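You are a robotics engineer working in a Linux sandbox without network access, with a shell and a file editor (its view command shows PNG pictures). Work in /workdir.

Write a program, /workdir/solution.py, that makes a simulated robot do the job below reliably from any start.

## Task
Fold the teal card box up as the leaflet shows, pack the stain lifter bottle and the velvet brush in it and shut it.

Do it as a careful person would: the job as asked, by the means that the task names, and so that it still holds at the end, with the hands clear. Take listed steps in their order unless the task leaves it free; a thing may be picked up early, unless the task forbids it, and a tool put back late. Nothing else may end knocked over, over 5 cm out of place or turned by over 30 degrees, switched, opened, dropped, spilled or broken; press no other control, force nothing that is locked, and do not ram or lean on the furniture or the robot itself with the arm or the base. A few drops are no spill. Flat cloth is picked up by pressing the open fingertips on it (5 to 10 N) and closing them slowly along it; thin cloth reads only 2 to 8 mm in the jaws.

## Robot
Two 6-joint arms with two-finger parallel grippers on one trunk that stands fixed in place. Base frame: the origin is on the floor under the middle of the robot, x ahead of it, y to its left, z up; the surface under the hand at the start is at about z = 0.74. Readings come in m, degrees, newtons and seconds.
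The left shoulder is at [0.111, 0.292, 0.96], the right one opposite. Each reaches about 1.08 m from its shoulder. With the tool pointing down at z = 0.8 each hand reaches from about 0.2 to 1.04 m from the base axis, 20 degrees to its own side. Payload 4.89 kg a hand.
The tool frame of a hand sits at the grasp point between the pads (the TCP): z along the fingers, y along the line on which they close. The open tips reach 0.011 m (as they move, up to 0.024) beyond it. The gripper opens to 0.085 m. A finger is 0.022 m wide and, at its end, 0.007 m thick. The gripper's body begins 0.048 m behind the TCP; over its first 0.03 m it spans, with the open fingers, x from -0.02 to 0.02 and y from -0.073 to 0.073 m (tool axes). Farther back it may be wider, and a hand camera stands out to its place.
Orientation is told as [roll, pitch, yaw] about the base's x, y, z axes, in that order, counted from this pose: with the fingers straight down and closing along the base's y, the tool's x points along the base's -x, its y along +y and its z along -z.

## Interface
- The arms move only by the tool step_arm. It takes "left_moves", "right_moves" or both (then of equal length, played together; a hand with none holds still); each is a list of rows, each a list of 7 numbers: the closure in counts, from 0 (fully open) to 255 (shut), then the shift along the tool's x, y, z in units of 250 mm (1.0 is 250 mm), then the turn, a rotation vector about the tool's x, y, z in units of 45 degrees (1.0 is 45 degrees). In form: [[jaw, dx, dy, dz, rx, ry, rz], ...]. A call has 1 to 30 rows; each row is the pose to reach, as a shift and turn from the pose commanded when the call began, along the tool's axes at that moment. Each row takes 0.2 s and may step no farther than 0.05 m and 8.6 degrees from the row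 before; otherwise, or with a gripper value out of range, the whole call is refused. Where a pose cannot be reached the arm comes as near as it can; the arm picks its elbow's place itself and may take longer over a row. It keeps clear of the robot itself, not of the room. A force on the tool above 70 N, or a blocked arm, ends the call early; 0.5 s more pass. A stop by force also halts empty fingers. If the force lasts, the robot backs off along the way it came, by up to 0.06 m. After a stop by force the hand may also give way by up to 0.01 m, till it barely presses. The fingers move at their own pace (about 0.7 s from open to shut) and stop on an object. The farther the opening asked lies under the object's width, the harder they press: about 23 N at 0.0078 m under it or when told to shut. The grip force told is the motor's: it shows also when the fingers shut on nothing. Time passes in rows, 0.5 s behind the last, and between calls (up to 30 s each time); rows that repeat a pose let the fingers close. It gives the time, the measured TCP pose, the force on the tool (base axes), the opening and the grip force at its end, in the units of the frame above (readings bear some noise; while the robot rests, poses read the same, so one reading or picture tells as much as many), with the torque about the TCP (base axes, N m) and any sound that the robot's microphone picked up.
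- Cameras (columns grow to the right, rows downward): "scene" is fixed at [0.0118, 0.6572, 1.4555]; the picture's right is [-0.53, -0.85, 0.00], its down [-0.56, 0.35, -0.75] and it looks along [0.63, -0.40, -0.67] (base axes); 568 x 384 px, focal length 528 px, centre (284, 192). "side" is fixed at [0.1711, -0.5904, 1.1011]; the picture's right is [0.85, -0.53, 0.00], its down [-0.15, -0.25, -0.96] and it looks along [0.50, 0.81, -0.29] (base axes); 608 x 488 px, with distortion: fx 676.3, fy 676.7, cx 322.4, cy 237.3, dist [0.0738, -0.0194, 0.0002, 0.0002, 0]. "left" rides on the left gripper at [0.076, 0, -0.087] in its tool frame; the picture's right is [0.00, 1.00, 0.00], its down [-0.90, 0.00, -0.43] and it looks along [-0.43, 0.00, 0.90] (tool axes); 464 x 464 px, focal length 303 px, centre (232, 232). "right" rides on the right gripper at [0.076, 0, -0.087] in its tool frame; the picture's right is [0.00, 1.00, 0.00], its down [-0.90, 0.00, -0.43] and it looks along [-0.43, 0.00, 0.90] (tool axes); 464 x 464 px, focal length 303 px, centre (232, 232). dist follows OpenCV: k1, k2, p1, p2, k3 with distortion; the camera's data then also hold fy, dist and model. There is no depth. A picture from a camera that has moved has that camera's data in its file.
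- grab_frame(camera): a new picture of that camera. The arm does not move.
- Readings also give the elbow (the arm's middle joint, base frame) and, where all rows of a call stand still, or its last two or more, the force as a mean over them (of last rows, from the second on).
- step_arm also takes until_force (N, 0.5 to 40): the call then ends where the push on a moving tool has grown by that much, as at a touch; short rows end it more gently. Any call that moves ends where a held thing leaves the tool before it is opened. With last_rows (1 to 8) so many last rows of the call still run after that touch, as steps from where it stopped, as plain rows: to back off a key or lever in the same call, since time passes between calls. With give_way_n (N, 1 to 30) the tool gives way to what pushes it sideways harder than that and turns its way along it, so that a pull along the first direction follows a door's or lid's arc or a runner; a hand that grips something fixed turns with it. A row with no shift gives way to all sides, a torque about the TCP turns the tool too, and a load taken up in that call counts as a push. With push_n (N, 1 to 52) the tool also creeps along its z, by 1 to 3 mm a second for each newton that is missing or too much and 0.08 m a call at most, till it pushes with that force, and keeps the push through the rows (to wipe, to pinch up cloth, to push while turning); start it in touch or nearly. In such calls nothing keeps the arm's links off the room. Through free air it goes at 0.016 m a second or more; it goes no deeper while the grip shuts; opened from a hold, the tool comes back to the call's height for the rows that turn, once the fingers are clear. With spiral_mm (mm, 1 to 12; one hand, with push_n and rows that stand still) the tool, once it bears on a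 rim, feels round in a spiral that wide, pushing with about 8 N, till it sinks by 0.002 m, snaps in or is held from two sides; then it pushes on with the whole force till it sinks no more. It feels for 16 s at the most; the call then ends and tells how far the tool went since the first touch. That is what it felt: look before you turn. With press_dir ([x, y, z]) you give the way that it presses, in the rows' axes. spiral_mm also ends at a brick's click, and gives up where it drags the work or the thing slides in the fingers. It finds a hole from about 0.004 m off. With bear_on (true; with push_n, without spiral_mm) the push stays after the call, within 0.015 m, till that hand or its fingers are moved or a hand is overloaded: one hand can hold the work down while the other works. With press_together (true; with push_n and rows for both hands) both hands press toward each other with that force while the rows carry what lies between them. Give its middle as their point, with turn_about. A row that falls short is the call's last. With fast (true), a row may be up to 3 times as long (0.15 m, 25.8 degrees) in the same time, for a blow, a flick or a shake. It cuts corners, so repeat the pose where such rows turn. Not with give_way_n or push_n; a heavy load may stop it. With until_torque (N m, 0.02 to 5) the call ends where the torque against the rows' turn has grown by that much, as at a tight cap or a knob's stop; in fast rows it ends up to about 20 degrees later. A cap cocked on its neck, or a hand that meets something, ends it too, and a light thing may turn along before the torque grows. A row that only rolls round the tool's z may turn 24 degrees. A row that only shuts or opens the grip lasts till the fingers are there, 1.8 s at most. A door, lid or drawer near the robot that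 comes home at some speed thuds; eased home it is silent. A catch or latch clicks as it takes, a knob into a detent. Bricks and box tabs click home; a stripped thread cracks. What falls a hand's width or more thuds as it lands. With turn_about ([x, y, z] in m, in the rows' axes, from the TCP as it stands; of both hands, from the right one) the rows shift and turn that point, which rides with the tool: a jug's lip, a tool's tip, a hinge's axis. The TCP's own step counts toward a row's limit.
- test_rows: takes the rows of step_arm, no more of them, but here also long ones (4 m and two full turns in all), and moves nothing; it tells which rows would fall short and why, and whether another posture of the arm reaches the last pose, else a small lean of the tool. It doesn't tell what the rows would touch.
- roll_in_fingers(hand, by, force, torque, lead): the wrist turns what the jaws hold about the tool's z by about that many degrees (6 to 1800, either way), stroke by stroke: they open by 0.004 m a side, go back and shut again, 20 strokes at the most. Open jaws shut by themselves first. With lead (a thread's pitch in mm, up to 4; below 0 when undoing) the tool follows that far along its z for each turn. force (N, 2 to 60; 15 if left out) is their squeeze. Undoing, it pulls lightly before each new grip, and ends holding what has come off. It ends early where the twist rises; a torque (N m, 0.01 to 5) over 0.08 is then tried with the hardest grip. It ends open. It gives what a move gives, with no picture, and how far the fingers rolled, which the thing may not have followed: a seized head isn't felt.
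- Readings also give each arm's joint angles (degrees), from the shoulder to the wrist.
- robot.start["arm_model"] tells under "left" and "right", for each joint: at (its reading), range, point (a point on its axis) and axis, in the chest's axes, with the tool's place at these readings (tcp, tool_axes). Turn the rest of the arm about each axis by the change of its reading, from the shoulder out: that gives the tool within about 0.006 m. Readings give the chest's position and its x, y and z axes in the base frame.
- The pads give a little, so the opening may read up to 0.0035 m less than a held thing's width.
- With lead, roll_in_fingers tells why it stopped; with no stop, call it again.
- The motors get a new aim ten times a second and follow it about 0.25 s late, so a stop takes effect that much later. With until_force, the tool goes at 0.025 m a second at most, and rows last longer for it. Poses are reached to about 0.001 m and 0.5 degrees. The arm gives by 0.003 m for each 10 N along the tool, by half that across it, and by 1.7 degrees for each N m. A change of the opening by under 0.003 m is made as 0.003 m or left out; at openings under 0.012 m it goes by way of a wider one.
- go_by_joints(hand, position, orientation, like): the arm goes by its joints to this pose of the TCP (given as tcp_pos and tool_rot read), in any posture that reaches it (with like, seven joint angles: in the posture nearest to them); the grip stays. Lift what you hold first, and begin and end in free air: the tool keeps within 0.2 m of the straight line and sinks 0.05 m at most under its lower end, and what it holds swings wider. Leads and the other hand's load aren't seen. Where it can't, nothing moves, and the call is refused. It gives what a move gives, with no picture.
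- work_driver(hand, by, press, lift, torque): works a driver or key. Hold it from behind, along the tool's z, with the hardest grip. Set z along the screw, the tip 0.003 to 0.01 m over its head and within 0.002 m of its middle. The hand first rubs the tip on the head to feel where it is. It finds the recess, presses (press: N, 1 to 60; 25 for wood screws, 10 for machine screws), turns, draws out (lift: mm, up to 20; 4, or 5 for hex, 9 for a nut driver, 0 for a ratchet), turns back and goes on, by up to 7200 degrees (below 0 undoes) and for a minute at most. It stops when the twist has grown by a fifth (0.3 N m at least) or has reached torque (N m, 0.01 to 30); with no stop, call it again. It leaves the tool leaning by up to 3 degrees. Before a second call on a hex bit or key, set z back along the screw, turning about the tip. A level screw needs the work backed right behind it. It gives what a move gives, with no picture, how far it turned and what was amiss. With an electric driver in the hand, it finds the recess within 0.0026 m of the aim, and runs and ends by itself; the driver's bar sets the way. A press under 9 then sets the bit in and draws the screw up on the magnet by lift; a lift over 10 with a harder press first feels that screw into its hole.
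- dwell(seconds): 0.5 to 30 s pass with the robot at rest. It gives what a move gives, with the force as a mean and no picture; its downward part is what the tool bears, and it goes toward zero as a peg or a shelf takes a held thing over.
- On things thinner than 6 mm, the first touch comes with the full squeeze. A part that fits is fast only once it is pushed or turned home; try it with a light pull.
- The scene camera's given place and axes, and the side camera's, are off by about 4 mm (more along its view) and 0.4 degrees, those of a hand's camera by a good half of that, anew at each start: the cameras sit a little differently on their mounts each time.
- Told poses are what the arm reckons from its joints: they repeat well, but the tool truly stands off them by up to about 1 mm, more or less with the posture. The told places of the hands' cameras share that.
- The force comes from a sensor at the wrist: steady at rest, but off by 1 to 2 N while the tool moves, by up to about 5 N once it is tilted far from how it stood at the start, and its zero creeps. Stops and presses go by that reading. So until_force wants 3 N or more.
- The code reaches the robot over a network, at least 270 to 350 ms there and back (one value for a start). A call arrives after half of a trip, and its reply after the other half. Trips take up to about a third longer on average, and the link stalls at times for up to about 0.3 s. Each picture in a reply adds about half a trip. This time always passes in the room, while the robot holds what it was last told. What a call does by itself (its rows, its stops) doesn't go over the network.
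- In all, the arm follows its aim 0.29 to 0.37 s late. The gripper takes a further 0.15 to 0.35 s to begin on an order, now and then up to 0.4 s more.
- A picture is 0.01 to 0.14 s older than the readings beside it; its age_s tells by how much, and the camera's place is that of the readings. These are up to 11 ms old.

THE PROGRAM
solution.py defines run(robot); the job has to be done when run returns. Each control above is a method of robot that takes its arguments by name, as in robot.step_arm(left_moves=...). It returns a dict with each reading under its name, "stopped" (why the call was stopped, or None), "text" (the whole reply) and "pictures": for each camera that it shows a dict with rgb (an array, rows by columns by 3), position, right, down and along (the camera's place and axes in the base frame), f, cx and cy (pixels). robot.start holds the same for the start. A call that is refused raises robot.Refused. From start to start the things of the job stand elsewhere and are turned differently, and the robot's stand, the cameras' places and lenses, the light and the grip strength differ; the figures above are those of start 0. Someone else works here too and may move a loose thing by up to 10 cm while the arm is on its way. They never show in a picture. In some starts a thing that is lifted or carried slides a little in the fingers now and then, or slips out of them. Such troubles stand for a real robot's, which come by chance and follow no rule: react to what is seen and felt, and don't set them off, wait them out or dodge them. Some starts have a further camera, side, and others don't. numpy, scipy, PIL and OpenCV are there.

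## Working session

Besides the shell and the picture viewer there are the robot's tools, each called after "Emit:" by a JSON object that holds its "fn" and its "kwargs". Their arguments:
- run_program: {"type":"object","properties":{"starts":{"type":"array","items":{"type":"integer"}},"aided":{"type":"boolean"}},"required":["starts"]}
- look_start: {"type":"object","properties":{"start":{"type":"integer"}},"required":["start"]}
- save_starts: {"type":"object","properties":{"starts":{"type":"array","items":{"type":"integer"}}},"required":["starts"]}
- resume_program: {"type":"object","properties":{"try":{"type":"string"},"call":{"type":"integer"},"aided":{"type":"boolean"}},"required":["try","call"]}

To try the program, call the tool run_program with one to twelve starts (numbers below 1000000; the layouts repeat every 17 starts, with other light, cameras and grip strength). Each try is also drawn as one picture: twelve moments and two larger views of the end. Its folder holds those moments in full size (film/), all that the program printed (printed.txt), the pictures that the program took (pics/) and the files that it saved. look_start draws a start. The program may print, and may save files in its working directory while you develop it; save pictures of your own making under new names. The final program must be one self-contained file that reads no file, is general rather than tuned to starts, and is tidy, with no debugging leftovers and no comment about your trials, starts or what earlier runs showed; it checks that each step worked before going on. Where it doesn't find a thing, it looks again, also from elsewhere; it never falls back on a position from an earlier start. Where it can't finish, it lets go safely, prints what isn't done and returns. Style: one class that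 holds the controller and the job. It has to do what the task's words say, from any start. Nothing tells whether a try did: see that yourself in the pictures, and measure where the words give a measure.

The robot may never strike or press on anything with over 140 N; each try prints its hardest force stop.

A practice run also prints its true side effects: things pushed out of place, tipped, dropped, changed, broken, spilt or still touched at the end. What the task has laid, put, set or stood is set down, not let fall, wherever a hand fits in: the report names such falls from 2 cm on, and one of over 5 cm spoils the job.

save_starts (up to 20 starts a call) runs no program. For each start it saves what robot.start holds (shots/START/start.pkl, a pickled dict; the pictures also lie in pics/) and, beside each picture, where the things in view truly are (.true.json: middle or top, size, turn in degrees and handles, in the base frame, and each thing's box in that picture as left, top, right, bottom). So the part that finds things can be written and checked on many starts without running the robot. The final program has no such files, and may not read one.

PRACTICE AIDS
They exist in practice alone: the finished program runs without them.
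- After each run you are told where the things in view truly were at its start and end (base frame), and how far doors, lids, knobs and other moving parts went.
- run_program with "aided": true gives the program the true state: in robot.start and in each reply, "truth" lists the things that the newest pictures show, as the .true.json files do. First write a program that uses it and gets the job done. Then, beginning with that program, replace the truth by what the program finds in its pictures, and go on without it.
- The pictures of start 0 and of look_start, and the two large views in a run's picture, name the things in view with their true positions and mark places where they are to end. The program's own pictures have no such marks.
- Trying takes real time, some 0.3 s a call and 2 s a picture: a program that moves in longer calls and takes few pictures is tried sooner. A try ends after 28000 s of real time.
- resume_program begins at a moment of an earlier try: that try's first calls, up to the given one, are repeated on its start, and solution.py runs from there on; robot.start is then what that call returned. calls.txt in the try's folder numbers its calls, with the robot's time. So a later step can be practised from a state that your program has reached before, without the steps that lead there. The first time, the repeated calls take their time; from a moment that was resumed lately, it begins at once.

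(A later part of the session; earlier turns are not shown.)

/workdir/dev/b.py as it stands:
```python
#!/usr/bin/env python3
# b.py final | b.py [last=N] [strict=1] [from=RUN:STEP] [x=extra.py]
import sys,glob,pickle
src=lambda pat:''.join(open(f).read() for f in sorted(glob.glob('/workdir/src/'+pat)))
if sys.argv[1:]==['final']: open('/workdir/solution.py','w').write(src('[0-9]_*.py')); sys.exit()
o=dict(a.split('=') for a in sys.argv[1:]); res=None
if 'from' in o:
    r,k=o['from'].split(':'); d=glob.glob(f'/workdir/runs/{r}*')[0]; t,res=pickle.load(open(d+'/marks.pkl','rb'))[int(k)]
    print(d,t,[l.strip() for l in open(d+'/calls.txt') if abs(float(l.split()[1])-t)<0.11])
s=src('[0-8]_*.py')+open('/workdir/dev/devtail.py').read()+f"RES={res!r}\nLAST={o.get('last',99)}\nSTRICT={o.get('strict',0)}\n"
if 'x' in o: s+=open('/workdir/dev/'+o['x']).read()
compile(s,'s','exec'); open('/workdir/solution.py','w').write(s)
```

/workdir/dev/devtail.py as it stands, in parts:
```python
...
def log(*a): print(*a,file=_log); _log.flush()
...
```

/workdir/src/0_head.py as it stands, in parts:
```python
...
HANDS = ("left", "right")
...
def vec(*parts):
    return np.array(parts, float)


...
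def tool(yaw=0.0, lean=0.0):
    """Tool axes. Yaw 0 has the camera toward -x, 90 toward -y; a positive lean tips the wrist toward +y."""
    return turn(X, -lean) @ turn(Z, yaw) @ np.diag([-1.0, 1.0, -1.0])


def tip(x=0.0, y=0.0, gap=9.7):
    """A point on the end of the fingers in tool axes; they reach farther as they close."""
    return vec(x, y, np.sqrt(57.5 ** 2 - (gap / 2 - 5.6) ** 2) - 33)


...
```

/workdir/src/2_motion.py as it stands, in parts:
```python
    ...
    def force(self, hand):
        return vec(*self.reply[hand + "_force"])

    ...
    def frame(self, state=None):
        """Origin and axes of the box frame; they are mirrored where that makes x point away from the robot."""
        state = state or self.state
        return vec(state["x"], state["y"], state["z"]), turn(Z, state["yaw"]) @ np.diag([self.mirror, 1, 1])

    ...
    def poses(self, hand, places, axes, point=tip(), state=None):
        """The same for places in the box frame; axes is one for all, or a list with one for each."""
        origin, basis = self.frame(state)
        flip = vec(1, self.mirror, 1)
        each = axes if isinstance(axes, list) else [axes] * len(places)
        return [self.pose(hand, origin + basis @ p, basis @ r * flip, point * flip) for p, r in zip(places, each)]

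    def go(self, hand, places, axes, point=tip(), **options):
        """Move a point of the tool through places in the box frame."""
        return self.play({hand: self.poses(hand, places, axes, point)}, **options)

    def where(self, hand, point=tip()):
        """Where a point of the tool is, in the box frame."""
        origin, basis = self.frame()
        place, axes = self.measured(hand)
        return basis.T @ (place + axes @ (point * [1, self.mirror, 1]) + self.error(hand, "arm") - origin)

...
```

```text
truly, at the start (base frame, m): teal card box middle [0.598, 0.384, 0.741], turned 144.0 degrees; stain lifter bottle middle [0.796, 0.701, 0.75], turned 66.0 degrees; teal card box inside top [0.597, 0.383, 0.743], turned 144.0 degrees; velvet brush middle [0.593, 0.033, 0.751], turned 146.0 degrees; teal card box lid flap middle [0.424, 0.147, 0.741], turned to 0.0 degrees (shut 90.0, open 0.0); teal card box left lid wing middle [0.562, 0.157, 0.741], turned to 0.0 degrees (shut 90.0, open 0.0); teal card box right front ear middle [0.567, 0.537, 0.741], turned to -0.0 degrees (shut 90.0, open 0.0); teal card box lid middle [0.479, 0.222, 0.741], turned to -0.0 degrees (shut 90.0, open 0.0); teal card box right side middle [0.505, 0.453, 0.741], turned to 0.0 degrees (shut 90.0, open 0.0); teal card box front wall middle [0.66, 0.468, 0.741], turned to -0.0 degrees (shut 90.0, open 0.0); teal card box wall top middle [0.676, 0.49, 0.741], turned to -0.0 degrees (shut 90.0, open 0.0); teal card box right lid wing middle [0.393, 0.282, 0.741], turned to 0.0 degrees (shut 90.0, open 0.0); teal card box inner wall middle [0.692, 0.511, 0.741], turned to -0.0 degrees (shut 90.0, open 0.0); teal card box left back ear middle [0.631, 0.233, 0.741], turned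 to 0.0 degrees (shut 90.0, open 0.0); teal card box back wall middle [0.537, 0.301, 0.741], turned to -0.0 degrees (shut 90.0, open 0.0); teal card box right back ear middle [0.445, 0.37, 0.741], turned to 0.0 degrees (shut 90.0, open 0.0)
truly, at the end (base frame, m): teal card box middle [0.617, 0.344, 0.741], turned -179.0 degrees; stain lifter bottle middle [0.649, 0.341, 0.753], turned -89.0 degrees; teal card box inside top [0.617, 0.342, 0.743], turned -179.0 degrees; velvet brush middle [0.581, 0.34, 0.754], turned -89.0 degrees; teal card box lid middle [0.617, 0.337, 0.786], turned to 94.5 degrees (shut 90.0, open 0.0); teal card box wall top middle [0.616, 0.42, 0.79], turned to 90.5 degrees (shut 90.0, open 0.0); teal card box back wall middle [0.618, 0.264, 0.766], turned to 88.0 degrees (shut 90.0, open 0.0); teal card box inner wall middle [0.616, 0.416, 0.766], turned to 88.6 degrees (shut 90.0, open 0.0); teal card box lid flap middle [0.616, 0.412, 0.763], turned to 85.3 degrees (shut 90.0, open 0.0); teal card box left lid wing middle [0.703, 0.341, 0.768], turned to 92.9 degrees (shut 90.0, open 0.0); teal card box right lid wing middle [0.53, 0.339, 0.768], turned to 89.9 degrees (shut 90.0, open 0.0); teal card box front wall middle [0.616, 0.423, 0.766], turned to 89.4 degrees (shut 90.0, open 0.0); teal card box right side middle [0.525, 0.343, 0.766], turned to 89.6 degrees (shut 90.0, open 0.0); teal card box left side middle [0.708, 0.345, 0.766], turned to 89.6 degrees (shut 90.0, open 0.0); teal card box right back ear middle [0.553, 0.267, 0.766], turned to 89.5 degrees (shut 90.0, open 0.0); teal card box left back ear middle [0.682, 0.269, 0.766], turned to 89.4 degrees (shut 90.0, open 0.0)
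truly, parts that move: teal card box lid flap turns from 90 (shut) to 0 (open) degrees: 0 at the start, 0 to 119.9 on the way, 85.3 at the end; teal card box left lid wing turns from 90 (shut) to 0 (open) degrees: 0 at the start, 0 to 160.2 on the way, 92.9 at the end; teal card box right front ear turns from 90 (shut) to 0 (open) degrees: -0 at the start, -35.4 to 160 on the way, 89.6 at the end; teal card box lid turns from 90 (shut) to 0 (open) degrees: -0 at the start, -1.6 to 94.5 on the way, 94.5 at the end; teal card box right side turns from 90 (shut) to 0 (open) degrees: 0 at the start, 0 to 148.5 on the way, 89.6 at the end; teal card box front wall turns from 90 (shut) to 0 (open) degrees: -0 at the start, -0.1 to 90.6 on the way, 89.4 at the end; teal card box wall top turns from 90 (shut) to 0 (open) degrees: -0 at the start, -0.2 to 93.8 on the way, 90.5 at the end; teal card box right lid wing turns from 90 (shut) to 0 (open) degrees: 0 at the start, 0 to 161.2 on the way, 89.9 at the end
The box is folded, packed and shut.

start 746842: the program ran to its end; ended at 783 s after 328 calls; force stops 0; side effects: none; picture: runs/070_start746842/film.png
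truly, at the start (base frame, m): teal card box middle [0.616, 0.449, 0.741], turned -175.0 degrees; stain lifter bottle middle [0.561, 0.667, 0.75], turned 178.0 degrees; teal card box inside top [0.617, 0.448, 0.743], turned -175.0 degrees; velvet brush middle [0.709, 0.02, 0.751], turned 65.0 degrees; teal card box right front ear middle [0.492, 0.543, 0.741], turned to -0.0 degrees (shut 90.0, open 0.0); teal card box inner wall middle [0.602, 0.606, 0.741], turned to 0.0 degrees (shut 90.0, open 0.0); teal card box lid flap middle [0.644, 0.156, 0.741], turned to 0.0 degrees (shut 90.0, open 0.0); teal card box wall top middle [0.604, 0.579, 0.741], turned to -0.0 degrees (shut 90.0, open 0.0); scrap tray middle [0.535, 0.815, 0.755], turned -90.0 degrees; teal card box front wall middle [0.607, 0.552, 0.741], turned to -0.0 degrees (shut 90.0, open 0.0); teal card box right side middle [0.501, 0.439, 0.741], turned to 0.0 degrees (shut 90.0, open 0.0); teal card box right lid wing middle [0.53, 0.236, 0.741], turned to 0.0 degrees (shut 90.0, open 0.0); teal card box lid middle [0.635, 0.249, 0.741], turned to 0.0 degrees (shut 90.0, open 0.0); screw button middle [0.655, 0.957, 0.935], turned -90.0 degrees; teal card box left front ear middle [0.722, 0.564, 0.741], turned to -0.0 degrees (shut 90.0, open 0.0); teal card box left lid wing middle [0.74, 0.255, 0.741], turned to 0.0 degrees (shut 90.0, open 0.0)
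truly, at the end (base frame, m): teal card box middle [0.612, 0.356, 0.741], turned 179.0 degrees; stain lifter bottle middle [0.644, 0.349, 0.753], turned -91.0 degrees; teal card box inside top [0.612, 0.354, 0.743], turned 179.0 degrees; velvet brush middle [0.577, 0.353, 0.754], turned 89.0 degrees; teal card box lid middle [0.612, 0.349, 0.786], turned to 94.7 degrees (shut 90.0, open 0.0); teal card box wall top middle [0.613, 0.432, 0.789], turned to 91.5 degrees (shut 90.0, open 0.0); teal card box inner wall middle [0.613, 0.428, 0.766], turned to 87.6 degrees (shut 90.0, open 0.0); teal card box lid flap middle [0.613, 0.423, 0.764], turned to 85.0 degrees (shut 90.0, open 0.0); teal card box back wall middle [0.611, 0.276, 0.766], turned to 87.7 degrees (shut 90.0, open 0.0); teal card box right lid wing middle [0.525, 0.353, 0.768], turned to 89.8 degrees (shut 90.0, open 0.0); teal card box front wall middle [0.613, 0.435, 0.766], turned to 89.4 degrees (shut 90.0, open 0.0); teal card box left lid wing middle [0.698, 0.35, 0.768], turned to 92.9 degrees (shut 90.0, open 0.0); teal card box right side middle [0.52, 0.357, 0.766], turned to 89.6 degrees (shut 90.0, open 0.0); teal card box left side middle [0.704, 0.354, 0.766], turned to 89.6 degrees (shut 90.0, open 0.0); teal card box right back ear middle [0.546, 0.281, 0.766], turned to 89.9 degrees (shut 90.0, open 0.0); teal card box right front ear middle [0.551, 0.433, 0.766], turned to 89.6 degrees (shut 90.0, open 0.0)
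truly, parts that move: teal card box right front ear turns from 90 (shut) to 0 (open) degrees: -0 at the start, -42.6 to 159 on the way, 89.6 at the end; teal card box inner wall turns from 90 (shut) to 0 (open) degrees: 0 at the start, 0 to 104.2 on the way, 87.6 at the end; teal card box lid flap turns from 90 (shut) to 0 (open) degrees: 0 at the start, -0.1 to 120.9 on the way, 85 at the end; teal card box wall top turns from 90 (shut) to 0 (open) degrees: -0 at the start, -0.2 to 96.9 on the way, 91.5 at the end; teal card box front wall turns from 90 (shut) to 0 (open) degrees: -0 at the start, -0.1 to 90.6 on the way, 89.4 at the end; teal card box right side turns from 90 (shut) to 0 (open) degrees: 0 at the start, 0 to 150.3 on the way, 89.6 at the end; teal card box right lid wing turns from 90 (shut) to 0 (open) degrees: 0 at the start, 0 to 161.8 on the way, 89.8 at the end; teal card box lid turns from 90 (shut) to 0 (open) degrees: 0 at the start, -0.6 to 94.7 on the way, 94.7 at the end
The box is folded, packed and shut.

start 610912: the program ran to its end; ended at 736 s after 310 calls; force stops 0; side effects: none; picture: runs/070_start610912/film.png
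truly, at the start (base frame, m): teal card box middle [0.65, 0.086, 0.741], turned 17.0 degrees; stain lifter bottle middle [0.695, 0.559, 0.75], turned 1.0 degrees; teal card box inside top [0.65, 0.088, 0.743], turned 17.0 degrees; velvet brush middle [0.54, -0.133, 0.751], turned -81.0 degrees; teal card box lid flap middle [0.564, 0.368, 0.741], turned to 0.0 degrees (shut 90.0, open 0.0); teal card box left front ear middle [0.571, -0.048, 0.741], turned to -0.0 degrees (shut 90.0, open 0.0); teal card box inner wall middle [0.696, -0.065, 0.741], turned to 0.0 degrees (shut 90.0, open 0.0); teal card box wall top middle [0.689, -0.039, 0.741], turned to -0.0 degrees (shut 90.0, open 0.0); teal card box front wall middle [0.681, -0.013, 0.741], turned to -0.0 degrees (shut 90.0, open 0.0); teal card box left lid wing middle [0.49, 0.25, 0.741], turned to 0.0 degrees (shut 90.0, open 0.0); teal card box lid middle [0.591, 0.278, 0.741], turned to 0.0 degrees (shut 90.0, open 0.0); teal card box left side middle [0.54, 0.052, 0.741], turned to 0.0 degrees (shut 90.0, open 0.0); teal card box right front ear middle [0.791, 0.019, 0.741], turned to -0.0 degrees (shut 90.0, open 0.0); teal card box right lid wing middle [0.691, 0.312, 0.741], turned to 0.0 degrees (shut 90.0, open 0.0); teal card box back wall middle [0.62, 0.185, 0.741], turned to -0.0 degrees (shut 90.0, open 0.0); teal card box left back ear middle [0.51, 0.15, 0.741], turned to 0.0 degrees (shut 90.0, open 0.0)
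truly, at the end (base frame, m): teal card box middle [0.623, 0.135, 0.741], turned 2.0 degrees; stain lifter bottle middle [0.654, 0.14, 0.753], turned -88.0 degrees; teal card box inside top [0.623, 0.137, 0.743], turned 2.0 degrees; velvet brush middle [0.588, 0.136, 0.754], turned -88.0 degrees; teal card box lid middle [0.623, 0.14, 0.786], turned to 93.0 degrees (shut 90.0, open 0.0); teal card box wall top middle [0.626, 0.059, 0.789], turned to 91.1 degrees (shut 90.0, open 0.0); teal card box back wall middle [0.62, 0.214, 0.766], turned to 89.6 degrees (shut 90.0, open 0.0); teal card box inner wall middle [0.626, 0.063, 0.766], turned to 88.0 degrees (shut 90.0, open 0.0); teal card box lid flap middle [0.626, 0.066, 0.763], turned to 87.1 degrees (shut 90.0, open 0.0); teal card box left lid wing middle [0.536, 0.135, 0.768], turned to 89.5 degrees (shut 90.0, open 0.0); teal card box right lid wing middle [0.709, 0.141, 0.768], turned to 93.4 degrees (shut 90.0, open 0.0); teal card box front wall middle [0.627, 0.056, 0.766], turned to 89.4 degrees (shut 90.0, open 0.0); teal card box left side middle [0.532, 0.131, 0.766], turned to 89.5 degrees (shut 90.0, open 0.0); teal card box right side middle [0.715, 0.139, 0.766], turned to 89.5 degrees (shut 90.0, open 0.0); teal card box left back ear middle [0.556, 0.208, 0.766], turned to 89.6 degrees (shut 90.0, open 0.0); teal card box right back ear middle [0.685, 0.213, 0.766], turned to 89.6 degrees (shut 90.0, open 0.0)
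truly, parts that move: teal card box lid flap turns from 90 (shut) to 0 (open) degrees: 0 at the start, -0.1 to 120.2 on the way, 87.1 at the end; teal card box left front ear turns from 90 (shut) to 0 (open) degrees: -0 at the start, -27.9 to 159 on the way, 89.6 at the end; teal card box inner wall turns from 90 (shut) to 0 (open) degrees: 0 at the start, 0 to 103.5 on the way, 88 at the end; teal card box wall top turns from 90 (shut) to 0 (open) degrees: -0 at the start, -0.2 to 92.6 on the way, 91.1 at the end; teal card box front wall turns from 90 (shut) to 0 (open) degrees: -0 at the start, -0.1 to 90.8 on the way, 89.4 at the end; teal card box left lid wing turns from 90 (shut) to 0 (open) degrees: 0 at the start, 0 to 161 on the way, 89.5 at the end; teal card box lid turns from 90 (shut) to 0 (open) degrees: 0 at the start, -0.8 to 93 on the way, 93 at the end; teal card box left side turns from 90 (shut) to 0 (open) degrees: 0 at the start, 0 to 146.5 on the way, 89.5 at the end
The box is folded, packed and shut.

start 52701: the program ran to its end; ended at 803 s after 329 calls; force stops 0; side effects: none; picture: runs/070_start52701/film.png
truly, at the start (base frame, m): teal card box middle [0.718, 0.077, 0.741], turned 15.0 degrees; stain lifter bottle middle [0.716, 0.642, 0.75], turned -169.0 degrees; teal card box inside top [0.718, 0.078, 0.743], turned 15.0 degrees; velvet brush middle [0.512, 0.099, 0.751], turned -62.0 degrees; teal card box lid flap middle [0.642, 0.361, 0.741], turned to 0.0 degrees (shut 90.0, open 0.0); teal card box left lid wing middle [0.564, 0.247, 0.741], turned to 0.0 degrees (shut 90.0, open 0.0); teal card box lid middle [0.666, 0.271, 0.741], turned to 0.0 degrees (shut 90.0, open 0.0); teal card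 box left side middle [0.607, 0.047, 0.741], turned to 0.0 degrees (shut 90.0, open 0.0); teal card box left front ear middle [0.634, -0.055, 0.741], turned to -0.0 degrees (shut 90.0, open 0.0); teal card box left back ear middle [0.58, 0.146, 0.741], turned to 0.0 degrees (shut 90.0, open 0.0); teal card box right lid wing middle [0.767, 0.301, 0.741], turned to 0.0 degrees (shut 90.0, open 0.0); teal card box front wall middle [0.745, -0.023, 0.741], turned to -0.0 degrees (shut 90.0, open 0.0); teal card box wall top middle [0.752, -0.049, 0.741], turned to -0.0 degrees (shut 90.0, open 0.0); scrap tray middle [0.535, 0.715, 0.755], turned -90.0 degrees; teal card box inner wall middle [0.759, -0.075, 0.741], turned to 0.0 degrees (shut 90.0, open 0.0); teal card box back wall middle [0.692, 0.176, 0.741], turned to -0.0 degrees (shut 90.0, open 0.0)
truly, at the end (base frame, m): teal card box middle [0.683, 0.036, 0.741], turned 2.0 degrees; stain lifter bottle middle [0.715, 0.044, 0.753], turned 92.0 degrees; teal card box inside top [0.683, 0.038, 0.743], turned 2.0 degrees; velvet brush middle [0.649, 0.038, 0.754], turned -88.0 degrees; teal card box lid middle [0.683, 0.043, 0.786], turned to 95.0 degrees (shut 90.0, open 0.0); teal card box wall top middle [0.686, -0.04, 0.789], turned to 90.9 degrees (shut 90.0, open 0.0); teal card box back wall middle [0.68, 0.116, 0.766], turned to 87.6 degrees (shut 90.0, open 0.0); teal card box inner wall middle [0.685, -0.036, 0.766], turned to 88.3 degrees (shut 90.0, open 0.0); teal card box lid flap middle [0.685, -0.032, 0.763], turned to 84.7 degrees (shut 90.0, open 0.0); teal card box right lid wing middle [0.769, 0.044, 0.768], turned to 92.8 degrees (shut 90.0, open 0.0); teal card box left lid wing middle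 [0.596, 0.038, 0.768], turned to 89.7 degrees (shut 90.0, open 0.0); teal card box front wall middle [0.686, -0.043, 0.766], turned to 89.4 degrees (shut 90.0, open 0.0); teal card box right side middle [0.775, 0.039, 0.766], turned to 89.7 degrees (shut 90.0, open 0.0); teal card box left side middle [0.591, 0.033, 0.766], turned to 89.7 degrees (shut 90.0, open 0.0); teal card box right back ear middle [0.745, 0.114, 0.766], turned to 90.0 degrees (shut 90.0, open 0.0); teal card box left back ear middle [0.616, 0.109, 0.766], turned to 89.7 degrees (shut 90.0, open 0.0)
truly, parts that move: teal card box lid flap turns from 90 (shut) to 0 (open) degrees: 0 at the start, 0 to 119.1 on the way, 84.7 at the end; teal card box left lid wing turns from 90 (shut) to 0 (open) degrees: 0 at the start, 0 to 162.7 on the way, 89.7 at the end; teal card box lid turns from 90 (shut) to 0 (open) degrees: 0 at the start, -1.4 to 95 on the way, 95 at the end; teal card box left side turns from 90 (shut) to 0 (open) degrees: 0 at the start, 0 to 151.2 on the way, 89.7 at the end; teal card box left front ear turns from 90 (shut) to 0 (open) degrees: -0 at the start, -46.3 to 157.8 on the way, 89.6 at the end; teal card box left back ear turns from 90 (shut) to 0 (open) degrees: 0 at the start, -46.2 to 159.9 on the way, 89.7 at the end; teal card box right lid wing turns from 90 (shut) to 0 (open) degrees: 0 at the start, 0 to 159.9 on the way, 92.8 at the end; teal card box front wall turns from 90 (shut) to 0 (open) degrees: -0 at the start, -0.1 to 90.7 on the way, 89.4 at the end
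The box is folded, packed and shut.

start 539157: the program ran to its end; ended at 833 s after 337 calls; force stops 0; side effects: none; picture: runs/070_start539157/film.png
truly, at the start (base frame, m): teal card box middle [0.725, 0.383, 0.741], turned 151.0 degrees; stain lifter bottle middle [0.653, 0.707, 0.75], turned -44.0 degrees; teal card box inside top [0.724, 0.382, 0.743], turned 151.0 degrees; velvet brush middle [0.716, 0.023, 0.751], turned 168.0 degrees; scrap tray middle [0.585, 0.865, 0.755], turned -90.0 degrees
truly, at the end (base frame, m): teal card box middle [0.669, 0.31, 0.741], turned 177.0 degrees; stain lifter bottle middle [0.701, 0.305, 0.753], turned 87.0 degrees; teal card box inside top [0.669, 0.309, 0.743], turned 177.0 degrees; velvet brush middle [0.632, 0.31, 0.754], turned -93.0 degrees; teal card box lid middle [0.668, 0.303, 0.786], turned to 95.0 degrees (shut 90.0, open 0.0); teal card box wall top middle [0.673, 0.386, 0.789], turned to 91.3 degrees (shut 90.0, open 0.0); teal card box inner wall middle [0.673, 0.382, 0.766], turned to 87.9 degrees (shut 90.0, open 0.0); teal card box lid flap middle [0.672, 0.378, 0.763], turned to 84.6 degrees (shut 90.0, open 0.0); teal card box back wall middle [0.664, 0.23, 0.766], turned to 87.5 degrees (shut 90.0, open 0.0); teal card box front wall middle [0.673, 0.389, 0.766], turned to 89.4 degrees (shut 90.0, open 0.0); teal card box right lid wing middle [0.582, 0.31, 0.768], turned to 90.0 degrees (shut 90.0, open 0.0); teal card box left lid wing middle [0.754, 0.301, 0.768], turned to 93.1 degrees (shut 90.0, open 0.0); teal card box right side middle [0.577, 0.315, 0.766], turned to 89.7 degrees (shut 90.0, open 0.0); teal card box left side middle [0.76,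 0.305, 0.766], turned to 89.7 degrees (shut 90.0, open 0.0); teal card box right back ear middle [0.6, 0.238, 0.766], turned to 89.4 degrees (shut 90.0, open 0.0); teal card box left back ear middle [0.729, 0.231, 0.766], turned to 89.4 degrees (shut 90.0, open 0.0)
truly, parts that move: teal card box lid flap turns from 90 (shut) to 0 (open) degrees: 0 at the start, -0.1 to 119.5 on the way, 84.6 at the end; teal card box right front ear turns from 90 (shut) to 0 (open) degrees: -0 at the start, -37.8 to 160.2 on the way, 89.6 at the end; teal card box right side turns from 90 (shut) to 0 (open) degrees: 0 at the start, 0 to 149.1 on the way, 89.7 at the end; teal card box lid turns from 90 (shut) to 0 (open) degrees: 0 at the start, -0.6 to 95 on the way, 95 at the end; teal card box left lid wing turns from 90 (shut) to 0 (open) degrees: 0 at the start, 0 to 160.6 on the way, 93.1 at the end; teal card box right back ear turns from 90 (shut) to 0 (open) degrees: 0 at the start, -37.7 to 160.6 on the way, 89.4 at the end; teal card box right lid wing turns from 90 (shut) to 0 (open) degrees: 0 at the start, 0 to 161.8 on the way, 90 at the end; teal card box front wall turns from 90 (shut) to 0 (open) degrees: -0 at the start, -0.1 to 90.6 on the way, 89.4 at the end
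The box is folded, packed and shut.
```

```bash
cd /workdir && cp solution.py solution_070.py && cp -r src src_070 && ls runs/070_start714377 runs/070_start714377/film; ls runs/070_start714377/pics | tr '\n' ' ' | cut -c1-2500; echo; grep -n -i 'limit\|stop' runs/070_start714377/calls.txt | head; sed -n 1,3p runs/070_start714377/calls.txt
```

```text
runs/070_start714377:
calls.txt
film
film.png
pics
printed.txt
solution.py

runs/070_start714377/film:
00_0s.png
01_45s.png
02_73s.png
03_114s.png
04_163s.png
05_205s.png
06_289s.png
07_369s.png
08_511s.png
09_708s.png
10_785s.png
11_910s.png
000_left.json 000_left.png 000_right.json 000_right.png 000_scene.json 000_scene.png 000_side.json 000_side.png 004_left.json 004_left.png 006_right.json 006_right.png 008_left.json 008_left.png 009_right.json 009_right.png 012_left.json 012_left.png 013_right.json 013_right.png 016_left.json 016_left.png 017_right.json 017_right.png 034_left.json 034_left.png 035_right.json 035_right.png 039_left.json 039_left.png 040_right.json 040_right.png 049_left.json 049_left.png 050_right.json 050_right.png 059_left.json 059_left.png 060_right.json 060_right.png 064_left.json 064_left.png 065_right.json 065_right.png 072_left.json 072_left.png 080_left.json 080_left.png 090_left.json 090_left.png 092_left.json 092_left.png 100_left.json 100_left.png 107_left.json 107_left.png 116_left.json 116_left.png 118_left.json 118_left.png 126_left.json 126_left.png 128_left.json 128_left.png 135_left.json 135_left.png 144_left.json 144_left.png 151_left.json 151_left.png 158_left.json 158_left.png 160_left.json 160_left.png 185_left.json 185_left.png 186_right.json 186_right.png 188_left.json 188_left.png 189_right.json 189_right.png 191_left.json 191_left.png 192_right.json 192_right.png 194_left.json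 194_left.png 195_right.json 195_right.png 199_left.json 199_left.png 200_right.json 200_right.png 203_left.json 203_left.png 204_right.json 204_right.png 211_left.json 211_left.png 212_right.json 212_right.png 214_left.json 214_left.png 215_right.json 215_right.png 217_left.json 217_left.png 218_right.json 218_right.png 220_left.json 220_left.png 221_right.json 221_right.png 224_left.json 224_left.png 225_right.json 225_right.png 229_left.json 229_left.png 230_right.json 230_right.png 235_left.json 235_left.png 256_left.json 256_left.png 257_right.json 257_right.png 260_left.json 260_left.png 261_right.json 261_right.png 266_left.json 266_left.png 273_left.json 273_left.png 275_left.json 275_left.png 281_left.json 281_left.png 286_left.json 286_left.png 287_right.json 287_right.png 292_left.json 292_left.png 301_left.json 301_left.png 305_left.json 305_left.png 306_right.json 306_right.png 311_left.json 311_left.png 318_left.json 318_left.png 325_left.json 325_left.png 328_left.json 328_left.png 334_left.json 334_left.png 342_left.json 342_left.png 346_left.json 346_left.png 347_right.json 347_right.png 352_right.json 352_right.png 358_right.json 358_right.png 365_right.json 365_right.png 369_left.json 369_left.png 370_right.json 370_right.png 380_left.json 380_left.png 381_ri

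1 1.2 s step_arm
2 2.5 s step_arm
3 4.8 s step_arm
```

View /workdir/runs/070_start714377/film.png

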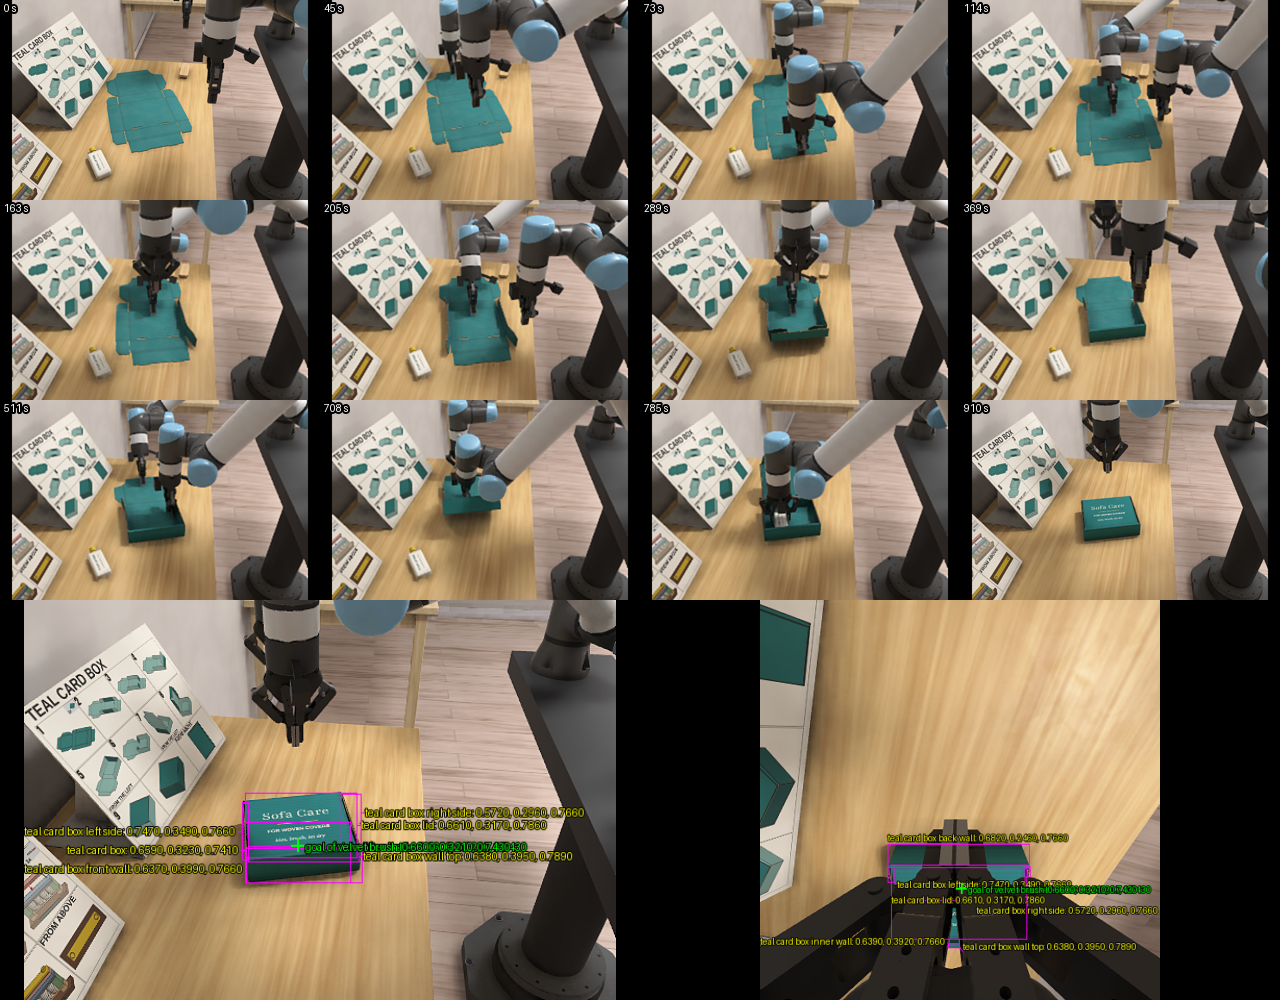

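```bash
cd /workdir && sed -n 158,200p runs/070_start714377/calls.txt | tr '\n' ';'; python3 dev/b.py last=5
```

```text
158 362.9 s step_arm;159 363.2 s grab_frame;160 363.6 s grab_frame;161 368.8 s step_arm;162 371.9 s step_arm;163 372.2 s grab_frame;164 372.6 s grab_frame;165 374.3 s step_arm;166 375.6 s step_arm;167 375.9 s grab_frame;168 376.4 s grab_frame;169 379.7 s step_arm;170 381.6 s step_arm;171 382.9 s step_arm;172 384.3 s step_arm;173 388.6 s step_arm;174 388.9 s grab_frame;175 389.4 s grab_frame;176 391.3 s step_arm;177 391.6 s grab_frame;178 392.0 s grab_frame;179 394.8 s step_arm;180 395.2 s grab_frame;181 395.6 s grab_frame;182 397.5 s step_arm;183 397.8 s grab_frame;184 398.3 s grab_frame;185 403.3 s step_arm;186 406.4 s step_arm;187 406.8 s grab_frame;188 407.2 s grab_frame;189 408.9 s step_arm;190 410.2 s step_arm;191 410.5 s grab_frame;192 411.0 s grab_frame;193 415.7 s step_arm;194 417.4 s step_arm;195 419.6 s step_arm;196 421.7 s step_arm;197 422.0 s grab_frame;198 424.8 s step_arm;199 428.1 s step_arm;200 431.2 s step_arm;
```

Emit:
{"fn": "run_program", "kwargs": {"starts": [714377], "aided": true}}

```text
start 714377: the program ran to its end; ended at 436 s after 206 calls; force stops 1, the hardest at 70 N; side effects: none; picture: runs/071_start714377/film.png
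truly, at the start (base frame, m): teal card box middle [0.679, 0.272, 0.741], turned -158.0 degrees; stain lifter bottle middle [0.78, 0.526, 0.75], turned -53.0 degrees; teal card box inside top [0.679, 0.27, 0.743], turned -158.0 degrees; velvet brush middle [0.554, -0.04, 0.751], turned -93.0 degrees; teal card box right front ear middle [0.532, 0.326, 0.741], turned to -0.0 degrees (shut 90.0, open 0.0); teal card box right lid wing middle [0.657, 0.043, 0.741], turned to 0.0 degrees (shut 90.0, open 0.0); teal card box inner wall middle [0.62, 0.418, 0.741], turned to 0.0 degrees (shut 90.0, open 0.0); teal card box wall top middle [0.63, 0.393, 0.741], turned to -0.0 degrees (shut 90.0, open 0.0); teal card box right back ear middle [0.61, 0.133, 0.741], turned to 0.0 degrees (shut 90.0, open 0.0); teal card box front wall middle [0.64, 0.368, 0.741], turned to -0.0 degrees (shut 90.0, open 0.0); teal card box lid middle [0.753, 0.085, 0.741], turned to 0.0 degrees (shut 90.0, open 0.0); teal card box right side middle [0.571, 0.229, 0.741], turned to 0.0 degrees (shut 90.0, open 0.0); teal card box lid flap middle [0.788, -0.002, 0.741], turned to 0.0 degrees (shut 90.0, open 0.0); teal card box back wall middle [0.717, 0.176, 0.741], turned to -0.0 degrees (shut 90.0, open 0.0); teal card box left front ear middle [0.747, 0.412, 0.741], turned to -0.0 degrees (shut 90.0, open 0.0); scrap tray middle [0.535, 0.765, 0.755], turned -90.0 degrees
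truly, at the end (base frame, m): teal card box middle [0.655, 0.318, 0.741], turned -165.0 degrees; stain lifter bottle middle [0.78, 0.526, 0.75], turned -53.0 degrees; teal card box inside top [0.655, 0.317, 0.743], turned -165.0 degrees; velvet brush middle [0.554, -0.04, 0.751], turned -93.0 degrees; teal card box wall top middle [0.636, 0.392, 0.789], turned to 91.4 degrees (shut 90.0, open 0.0); teal card box inner wall middle [0.637, 0.388, 0.766], turned to 87.7 degrees (shut 90.0, open 0.0); teal card box front wall middle [0.635, 0.395, 0.766], turned to 89.4 degrees (shut 90.0, open 0.0); teal card box right front ear middle [0.575, 0.376, 0.766], turned to 89.6 degrees (shut 90.0, open 0.0); teal card box left front ear middle [0.696, 0.407, 0.766], turned to 89.6 degrees (shut 90.0, open 0.0); teal card box right side middle [0.566, 0.295, 0.766], turned to 89.4 degrees (shut 90.0, open 0.0); teal card box left side middle [0.744, 0.341, 0.766], turned to 89.4 degrees (shut 90.0, open 0.0); teal card box lid flap middle [0.729, 0.033, 0.742], turned to 0.0 degrees (shut 90.0, open 0.0); teal card box lid middle [0.706, 0.123, 0.741], turned to -0.0 degrees (shut 90.0, open 0.0); teal card box right lid wing middle [0.604, 0.094, 0.742], turned to 0.2 degrees (shut 90.0, open 0.0); teal card box left lid wing middle [0.808, 0.147, 0.742], turned to 0.1 degrees (shut 90.0, open 0.0); teal card box right back ear middle [0.583, 0.195, 0.765], turned to -18.8 degrees (shut 90.0, open 0.0)
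truly, parts that move: teal card box right front ear turns from 90 (shut) to 0 (open) degrees: -0 at the start, -43 to 157.6 on the way, 89.6 at the end; teal card box right lid wing turns from 90 (shut) to 0 (open) degrees: 0 at the start, 0 to 0.2 on the way, 0.2 at the end; teal card box inner wall turns from 90 (shut) to 0 (open) degrees: 0 at the start, 0 to 102.5 on the way, 87.7 at the end; teal card box wall top turns from 90 (shut) to 0 (open) degrees: -0 at the start, -0.1 to 96.4 on the way, 91.4 at the end; teal card box right back ear turns from 90 (shut) to 0 (open) degrees: 0 at the start, -42.9 to 0.3 on the way, -18.8 at the end; teal card box front wall turns from 90 (shut) to 0 (open) degrees: -0 at the start, -0.1 to 90.7 on the way, 89.4 at the end; teal card box lid turns from 90 (shut) to 0 (open) degrees: 0 at the start, -0.7 to 0 on the way, -0 at the end; teal card box right side turns from 90 (shut) to 0 (open) degrees: 0 at the start, 0 to 150.4 on the way, 89.4 at the end
Trying to roll the inner wall over till it clicks: stopped in row 4 (left hand): the force on the tool passed its limit at 70 N (the readings are from after the stop); the commanded pose is now the measured one
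Trying to roll the inner wall over till it clicks: the box doesn't look as expected
Trying to roll the inner wall over till it clicks: the box doesn't look as expected
Trying to roll the inner wall over till it clicks: the box doesn't look as expected
Not done: roll the inner wall over till it clicks
```

```bash
cd /workdir && awk '/^== 5 /,0' runs/071_start714377/log.txt | cut -c1-200 | grep -v '^spot' | head -48; grep '^L\|^calib' runs/071_start714377/log.txt | cut -c1-200 | sed -n '1p;16,30p'; echo; for r in 11037 11094 11113; do awk '/^== 5 /,/^== 6 /' runs/069_start$r/log.txt | cut -c1-150 | sed -n '3,19p'; echo; done
```

```text
== 5 roll the inner wall over till it clicks 278.9 before: [(600, 246.2), None]
   281.2 F [  0.1 -51.2 204.9] f[-0.4 -0.5 -0.1]   
L19 err [ 1.   1.5 -0.1] [[147, 154]] nbe=-12(-19)  0.1s
   284.1 F [   0.2 -159.1   48.2] f[ 0.6 -1.1 -0.3]   
   287.5 F [  0.  -84.2  62.6] f[ 0.6 -3.1 -0.2] fw=90  
   290.8 F [  0.8 -77.5  54.9] f[-4.3  0.2 26.3] wt=30 iw=33 nfe=91 ffe=92  
   293.8 B [ 0.5 44.6 33.6] f[ 1.7 -1.8  2.6] wt=35 iw=29  
   297.6 B [  0.2 -39.1  98.2] f[ 2.5 -2.4  3.1] wt=39 iw=27  
   308.4 B [  1.4 -47.9   8.4] f[-4.   2.9 24.5] fw=89 wt=96 iw=57 ns=90 fs=90 ffe=90  
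   311.4 F [  0.1 -91.9  22.5] f[ 0.7 -5.8 -0.4]   
   316.6 B [  3.4 -72.4  10.9] f[ 1.1 18.   6.4] fw=90 wt=78 iw=102 fs=89  
   319.3 B [  2.3 -67.    8.2] f[-2.2  4.9 23.7] wt=79 iw=101 click, click 
   323.4 F [ -0.1 -82.1  49.7] f[-1.3 -6.   3.8]   
   328.7 F [  1.5 -79.3  49.9] f[ -8.2 -19.2  37.7] wt=91 iw=90  
   330.2 B [  1.4 -65.9   9.4] f[ 2.  -3.2  3.3] fw=89 iw=88 nfe=90  stopped in row 4 (left hand): the force on the tool passed its limit a
!! stopped in row 4 (left hand): the force on the tool passed its limit at 70 N (the readings are from after the stop); the commanded pose is now the measured one
   332.1 F [  2.5 -77.5  50.2] f[-0.2  0.5  3.9]   
   334.3 F [  2.2 -77.5 109.5] f[-0.3 -0.3 -0.3]   
   336.2 B [  1.3 -65.9   8.9] f[ 2.4 -3.   4.8]   
   337.7 B [  2.4 -49.7 103.2] f[ 3.3  2.2 -9.3]   
== 5 roll the inner wall over till it clicks 337.7 before: [(531, 278.9), (794, 311.4)]
   339.5 F [  1.5 -76.9 250.3] f[-0.3 -0.3 -0.3]   
   341.4 B [  1.3 -39.3 256.4] f[ 3.2 -3.7  2.6]   
   346.5 F [ -42.8 -282.3  294.5] f[-0.1 -0.4  0.1] g85 B [-161.5  264.4  295.5] f[ 1.7 -0.   1.4] g85   
   350.6 F [ -42.9 -282.3  295.5] f[-0.2 -0.4  0.1] B [-162.5  265.6  296.5] f[ 1.4 -0.5  0.1]   
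   354.4 F [ -43.  -281.3  295.5] f[-0.6 -0.5 -0.1] g85 B [-161.3  264.6  295.2] f[ 1.4 -0.6  0.5] g85   
   357.1 F [ -42.9 -282.3  295.3] f[-0.1 -0.1 -0.4] B [-161.3  264.5  295.3] f[ 1.4 -0.5  0.6]   
   362.9 B [ -0.4 268.7 205.5] f[1.2 0.3 0.8]   
   366.0 F [ -0.9 -50.  206. ] f[-0.8 -1.   0.4]   
L20 err [-4.5  4.3 -2.6] [[59, 115], [20, 134]] fw=44(89) wt=7(91) iw=19(88) nbe=-12(-19)  1.6s
!! the box doesn't look as expected
   370.4 F [ -0.9 -50.4 206.1] f[-0.5 -1.   0.2]   
   372.3 B [ -0.3 268.7 205.7] f[ 1.4 -0.   0.4]   
== 5 roll the inner wall over till it clicks 372.3 before: [(548, 337.7), (798, 339.5)]
   373.6 F [ -0.8 -50.4 249.2] f[-0.4 -0.3 -0.3]   
   374.9 B [ -0.2 268.7 249.6] f[1.6 0.1 1.4]   
   379.0 F [ -43.1 -282.3  295.8] f[-0.3 -0.2  0.3] g85 B [-161.4  266.1  295.7] f[ 1.2 -0.9  0.7] g85   
   381.7 F [ -43.4 -281.3  295.8] f[-0.5 -0.7  0.3] B [-161.1  264.8  295.6] f[ 1.8 -0.   0.6]   
   385.3 F [ -42.5 -282.1  294.9] f[-0.2  0.1  0.1] g85 B [-162.1  264.7  295.6] f[ 1.6 -0.6  0.5] g85   
   388.6 F [ -43.4 -282.2  295.9] f[-0.1 -0.2 -0.4] B [-160.7  264.7  295.4] f[ 1.4 -1.   0.4]   
   394.2 B [ -0.3 268.4 204.5] f[1.6 0.2 0.6]   
   398.2 F [ -1.  -51.4 204.6] f[-0.5 -0.1  0.1]   
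L21 err [-4.5  4.3 -2.6] [[70, 117], [20, 140]] fw=44(89) wt=7(91) iw=19(88) nbe=-12(-19)  1.4s
!! the box doesn't look as expected
   402.4 F [ -1.1 -51.5 204.6] f[ 0.4 -0.2  0. ]   
   404.3 B [ -0.6 268.5 204.1] f[1.6 0.1 0.7]   
== 5 roll the inner wall over till it clicks 404.3 before: [(555, 372.3), (751, 373.6)]
   406.5 F [ -0.8 -50.2 250.1] f[-0.4 -0.4 -0.2]   
calib [[55, 55], [110, 110], [77, 77], [95, 95], [151, 151], [99, 100], [123, 123], [102, 102]] z 740.0 [[0.6, -0.3, -0.1], [1.1, 0.0, 2.0], [-0.6, 0.3, 0.1], [1.6, 2.6, -1.3]] [ 0.7  1.3 -0.2] edge [
L14 err [1.  1.2 0. ] [[145, 147]] nbe=-12(-19) ffe=-12(-11)  0.1s
L15 err [1.  0.8 0. ] [[138, 139]] nbe=-12(-19) ffe=90(90)  0.1s
L16 err [1.3 1.2 0. ] [[136, 136]] fw=1(-0) iw=-3 nbe=-12(-19)  0.3s
L17 err [0.9 1.2 0. ] [[137, 139]] fw=3(1) iw=18 nbe=-12(-19)  0.2s
L18 err [1.1 1.4 0.1] [[143, 153]] fw=45(44) iw=23(18) nbe=-12(-19)  0.3s
L19 err [ 1.   1.5 -0.1] [[147, 154]] nbe=-12(-19)  0.1s
L20 err [-4.5  4.3 -2.6] [[59, 115], [20, 134]] fw=44(89) wt=7(91) iw=19(88) nbe=-12(-19)  1.6s
L21 err [-4.5  4.3 -2.6] [[70, 117], [20, 140]] fw=44(89) wt=7(91) iw=19(88) nbe=-12(-19)  1.4s
L22 err [-4.5  4.3 -2.6] [[69, 113], [22, 138]] fw=44(89) wt=7(91) iw=19(88) nbe=-12(-19)  1.8s

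L18 err [-0.1  0.9  0. ] [[150, 158]] nbe=-11(-20)  0.1s
   276.3 F [   0.4 -158.8   47.7] f[0.6 0.6 0.3]   
   279.7 F [  0.2 -84.9  62.3] f[-0.2 -1.8 -0.3] fw=90  
   283.1 F [  1.2 -78.6  55.5] f[-2.9  0.9 28.2] wt=21 iw=42 ffe=91  
   286.3 B [-0.3 44.3 33.5] f[ 0.5  0.4 -0.8] wt=24 iw=41  
   290.1 B [ -0.1 -38.8  98.4] f[ 0.8  0.5 -0.7] wt=28 iw=37  
   301.1 B [  1.  -48.3   8.4] f[-2.6  4.8 18.6] fw=88 wt=93 iw=62 ns=90 fs=90 ffe=90  
   304.3 F [  0.1 -91.8  23. ] f[ 1.2 -2.4  0.4]   
   309.5 B [  2.4 -73.4  11.1] f[-2.2 24.9  5. ] fw=90 wt=76 iw=104  
   312.5 B [  0.9 -67.5   8.4] f[-3.8 11.1 19.5] wt=79 iw=101 click, click 
   316.7 F [  0.8 -82.5  50.3] f[-1.5 -3.9  6.2]   
   322.1 F [  1.9 -78.2  49.7] f[ -7.1 -12.5  35.1] wt=90 iw=90  
   325.9 B [-0.5  8.8 83. ] f[ 0.4  0.4 -0.7] iw=88  
   328.1 F [  0.5 -74.8  89.1] f[-0.6  0.9  0.1] fw=89  
   329.6 B [ 0.4  9.2 83.6] f[ 0.9  0.3 -0.8]   
   332.4 B [  0.5 268.8 205.1] f[-0.2 -0.5  0. ]   
   334.4 F [  0.6   3.9 204.4] f[-0.3  0.5 -0.5]   

L20 err [-0.3  2.3  0. ] [[140, 151]] nbe=-13(-20)  0.1s
   331.9 F [  -0.6 -159.3   47.1] f[-0.  -0.7  0.7]   
   335.4 F [  0.4 -83.8  62.5] f[ 0.6 -3.7  0.4] fw=90 wt=10  
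   338.8 F [  1.2 -76.9  55.3] f[-4.1  1.7 27.8] wt=33 iw=31 ffe=92  
   341.0 B [-0.5 44.  33.6] f[-0.6 -3.2  2.4] wt=37 iw=28  
   345.7 B [  0.9 -38.2  98.8] f[-0.5 -3.   2.7] wt=43 iw=24  
   356.7 B [  0.8 -48.9   8. ] f[-3.2 -0.2 21.1] fw=88 wt=96 iw=58 ns=90 fs=90 ffe=90  
   359.9 F [  0.9 -92.5  23.2] f[-0.6 -6.7  1.3]   
   365.1 B [  2.  -72.7  12. ] f[-3.1 20.7  7. ] fw=90 wt=76 iw=105 fs=89  
   368.0 B [  1.4 -67.3   8.2] f[-3.7  4.1 21.5] wt=80 iw=101 click, click 
   372.1 F [  0.7 -81.6  49.6] f[ 0.  -4.5  4.2]   
   377.6 F [  2.1 -78.7  49.8] f[ -6.  -17.2  34.3] wt=90 iw=90  
   382.4 B [-0.2  7.8 83.4] f[-0.2 -2.7  2.4] wt=92 iw=88  
   385.5 F [ -0.  -73.1  90.2] f[ 0.3  0.9 -1.2]   
   387.8 B [-0.3  8.2 84. ] f[-0.2 -2.5  2.7]   
   390.5 B [  0.4 269.  205.7] f[0.  0.  0.4]   
   392.6 F [  0.3   4.8 205. ] f[ 0.3 -0.7 -0.2]   

L21 err [0.9 1.  0.1] [[151, 161]] nbe=-11(-20)  0.1s
   360.2 F [   0.2 -158.7   47.2] f[0.6 0.1 1.5]   
   363.8 F [  0.5 -85.2  63.1] f[ 1.3 -1.6  1. ] fw=89  
   367.2 F [  0.7 -78.9  53.7] f[-2.7  0.  23.9] fw=91 wt=38 iw=25 nfe=93 ffe=93  
   369.5 B [-0.4 44.2 34.3] f[ 1.   1.2 -0.3] wt=40 iw=23  
   374.4 B [  0.5 -39.4  98.7] f[ 1.5  1.1 -0.1] wt=44 iw=20  
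   385.5 B [  1.  -48.1   8.3] f[-0.7  5.3 17.1] fw=89 wt=97 iw=58 ns=90 nfe=90 fs=90 ffe=90  
   388.8 F [  0.4 -91.6  23.2] f[ 0.2 -3.8  1.2]   
   394.1 B [  2.2 -73.4  12.1] f[-1.3 24.   5.9] fw=90 wt=77 iw=103 ns=89 fs=89  
   397.2 B [  1.2 -67.7   8.3] f[-1.   9.7 17.7] wt=80 iw=101 click, click 
   401.4 F [  1.1 -81.8  50. ] f[ 0.8 -2.8  4.9]   
   406.9 F [  2.  -77.9  49.9] f[ -5.8 -10.5  31.1] wt=90 iw=91  
   410.8 B [-0.2  9.3 83.1] f[ 1.   0.9 -0.4] iw=88  
   414.1 F [ -0.4 -74.6  90.6] f[-0.  -0.2  0. ] fw=89 wt=91  
   416.5 B [-0.5  9.8 84.6] f[ 1.7  0.8 -0.3]   
   419.2 B [  1.4 268.6 204.8] f[-0.4  0.3 -0.4]   
   421.2 F [  0.2   3.3 206.1] f[-0.1  0.2 -0.2]   
```

```bash
cd /workdir && python3 dev/b.py from=071:5 last=5; grep -n ' 32[0-9]\.\| 33[01]\.' runs/071_start714377/calls.txt; ls dev/*.py | tr '\n' ' '; cat dev/e27.py
```

```text
/workdir/runs/071_start714377 278.9 ['126 278.9 s step_arm']
140:140 323.4 s step_arm
141:141 328.7 s step_arm
142:142 330.2 s step_arm
dev/b.py dev/devtail.py dev/drift.py dev/e1.py dev/e10.py dev/e11.py dev/e12.py dev/e13.py dev/e14.py dev/e15.py dev/e16.py dev/e17.py dev/e18.py dev/e19.py dev/e2.py dev/e20.py dev/e21.py dev/e22.py dev/e23.py dev/e24.py dev/e25.py dev/e26.py dev/e27.py dev/e3.py dev/e4.py dev/e5.py dev/e6.py dev/e7.py dev/e8.py dev/e9.py dev/ed.py dev/geom.py dev/gm.py dev/lib.py dev/lint.py dev/lk.py dev/mk.py dev/mo.py dev/mont.py dev/off.py dev/ortho.py dev/plan_view.py dev/re_.py dev/s1.py dev/sum.py dev/t1.py dev/t10.py dev/t11.py dev/t12.py dev/t2.py dev/t3.py dev/t4.py dev/t5.py dev/t6.py dev/t7.py dev/t8.py dev/t9.py dev/x1.py dev/x2.py dev/x3.py class E(Dev):
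    def run(s):
        home=s.items['brush']; t=s.footprint([(10,338)])[0]
        s.carry('brush',s.carrier(t,home[0]),t,s.state['yaw'],0,[70]); s.items['brush']=home; s.routes={}
        super().run()
CLASS=E
```

```bash
cd /workdir && cat > dev/e28.py <<'E'
class E(Dev):
    def run(s):
        fore,aft=s.fore,s.aft
        s.opening=dict.fromkeys(HANDS,0)
        s.aim[fore]=s.poses(fore,[(0,-73,35)],tool(90))[0]
        s.aim[aft]=s.poses(aft,[(0,-78,4)],tool(-90,35),tip(-11))[0]
        B=s.frame()[1]
        def show(): log('     F',s.where(fore),B.T@s.force(fore),vec(*s.reply[fore+'_torque']),'B',s.where(aft,tip(-11)),B.T@s.force(aft))
        show()
        for y,z in ((-78,4),(-78,7),(-77,10),(-77,13),(-76,16),(-76,18),(-72,18),(-68,18),(-63,19),(-57,19),(-50,20),(-40,34),(-30,48)):
            s.go(aft,[(0,y,z)],tool(-90,35),tip(-11)); show()
CLASS=E
E
python3 dev/b.py from=071:5 last=5 x=e28.py
```

```text
/workdir/runs/071_start714377 278.9 ['126 278.9 s step_arm']
```

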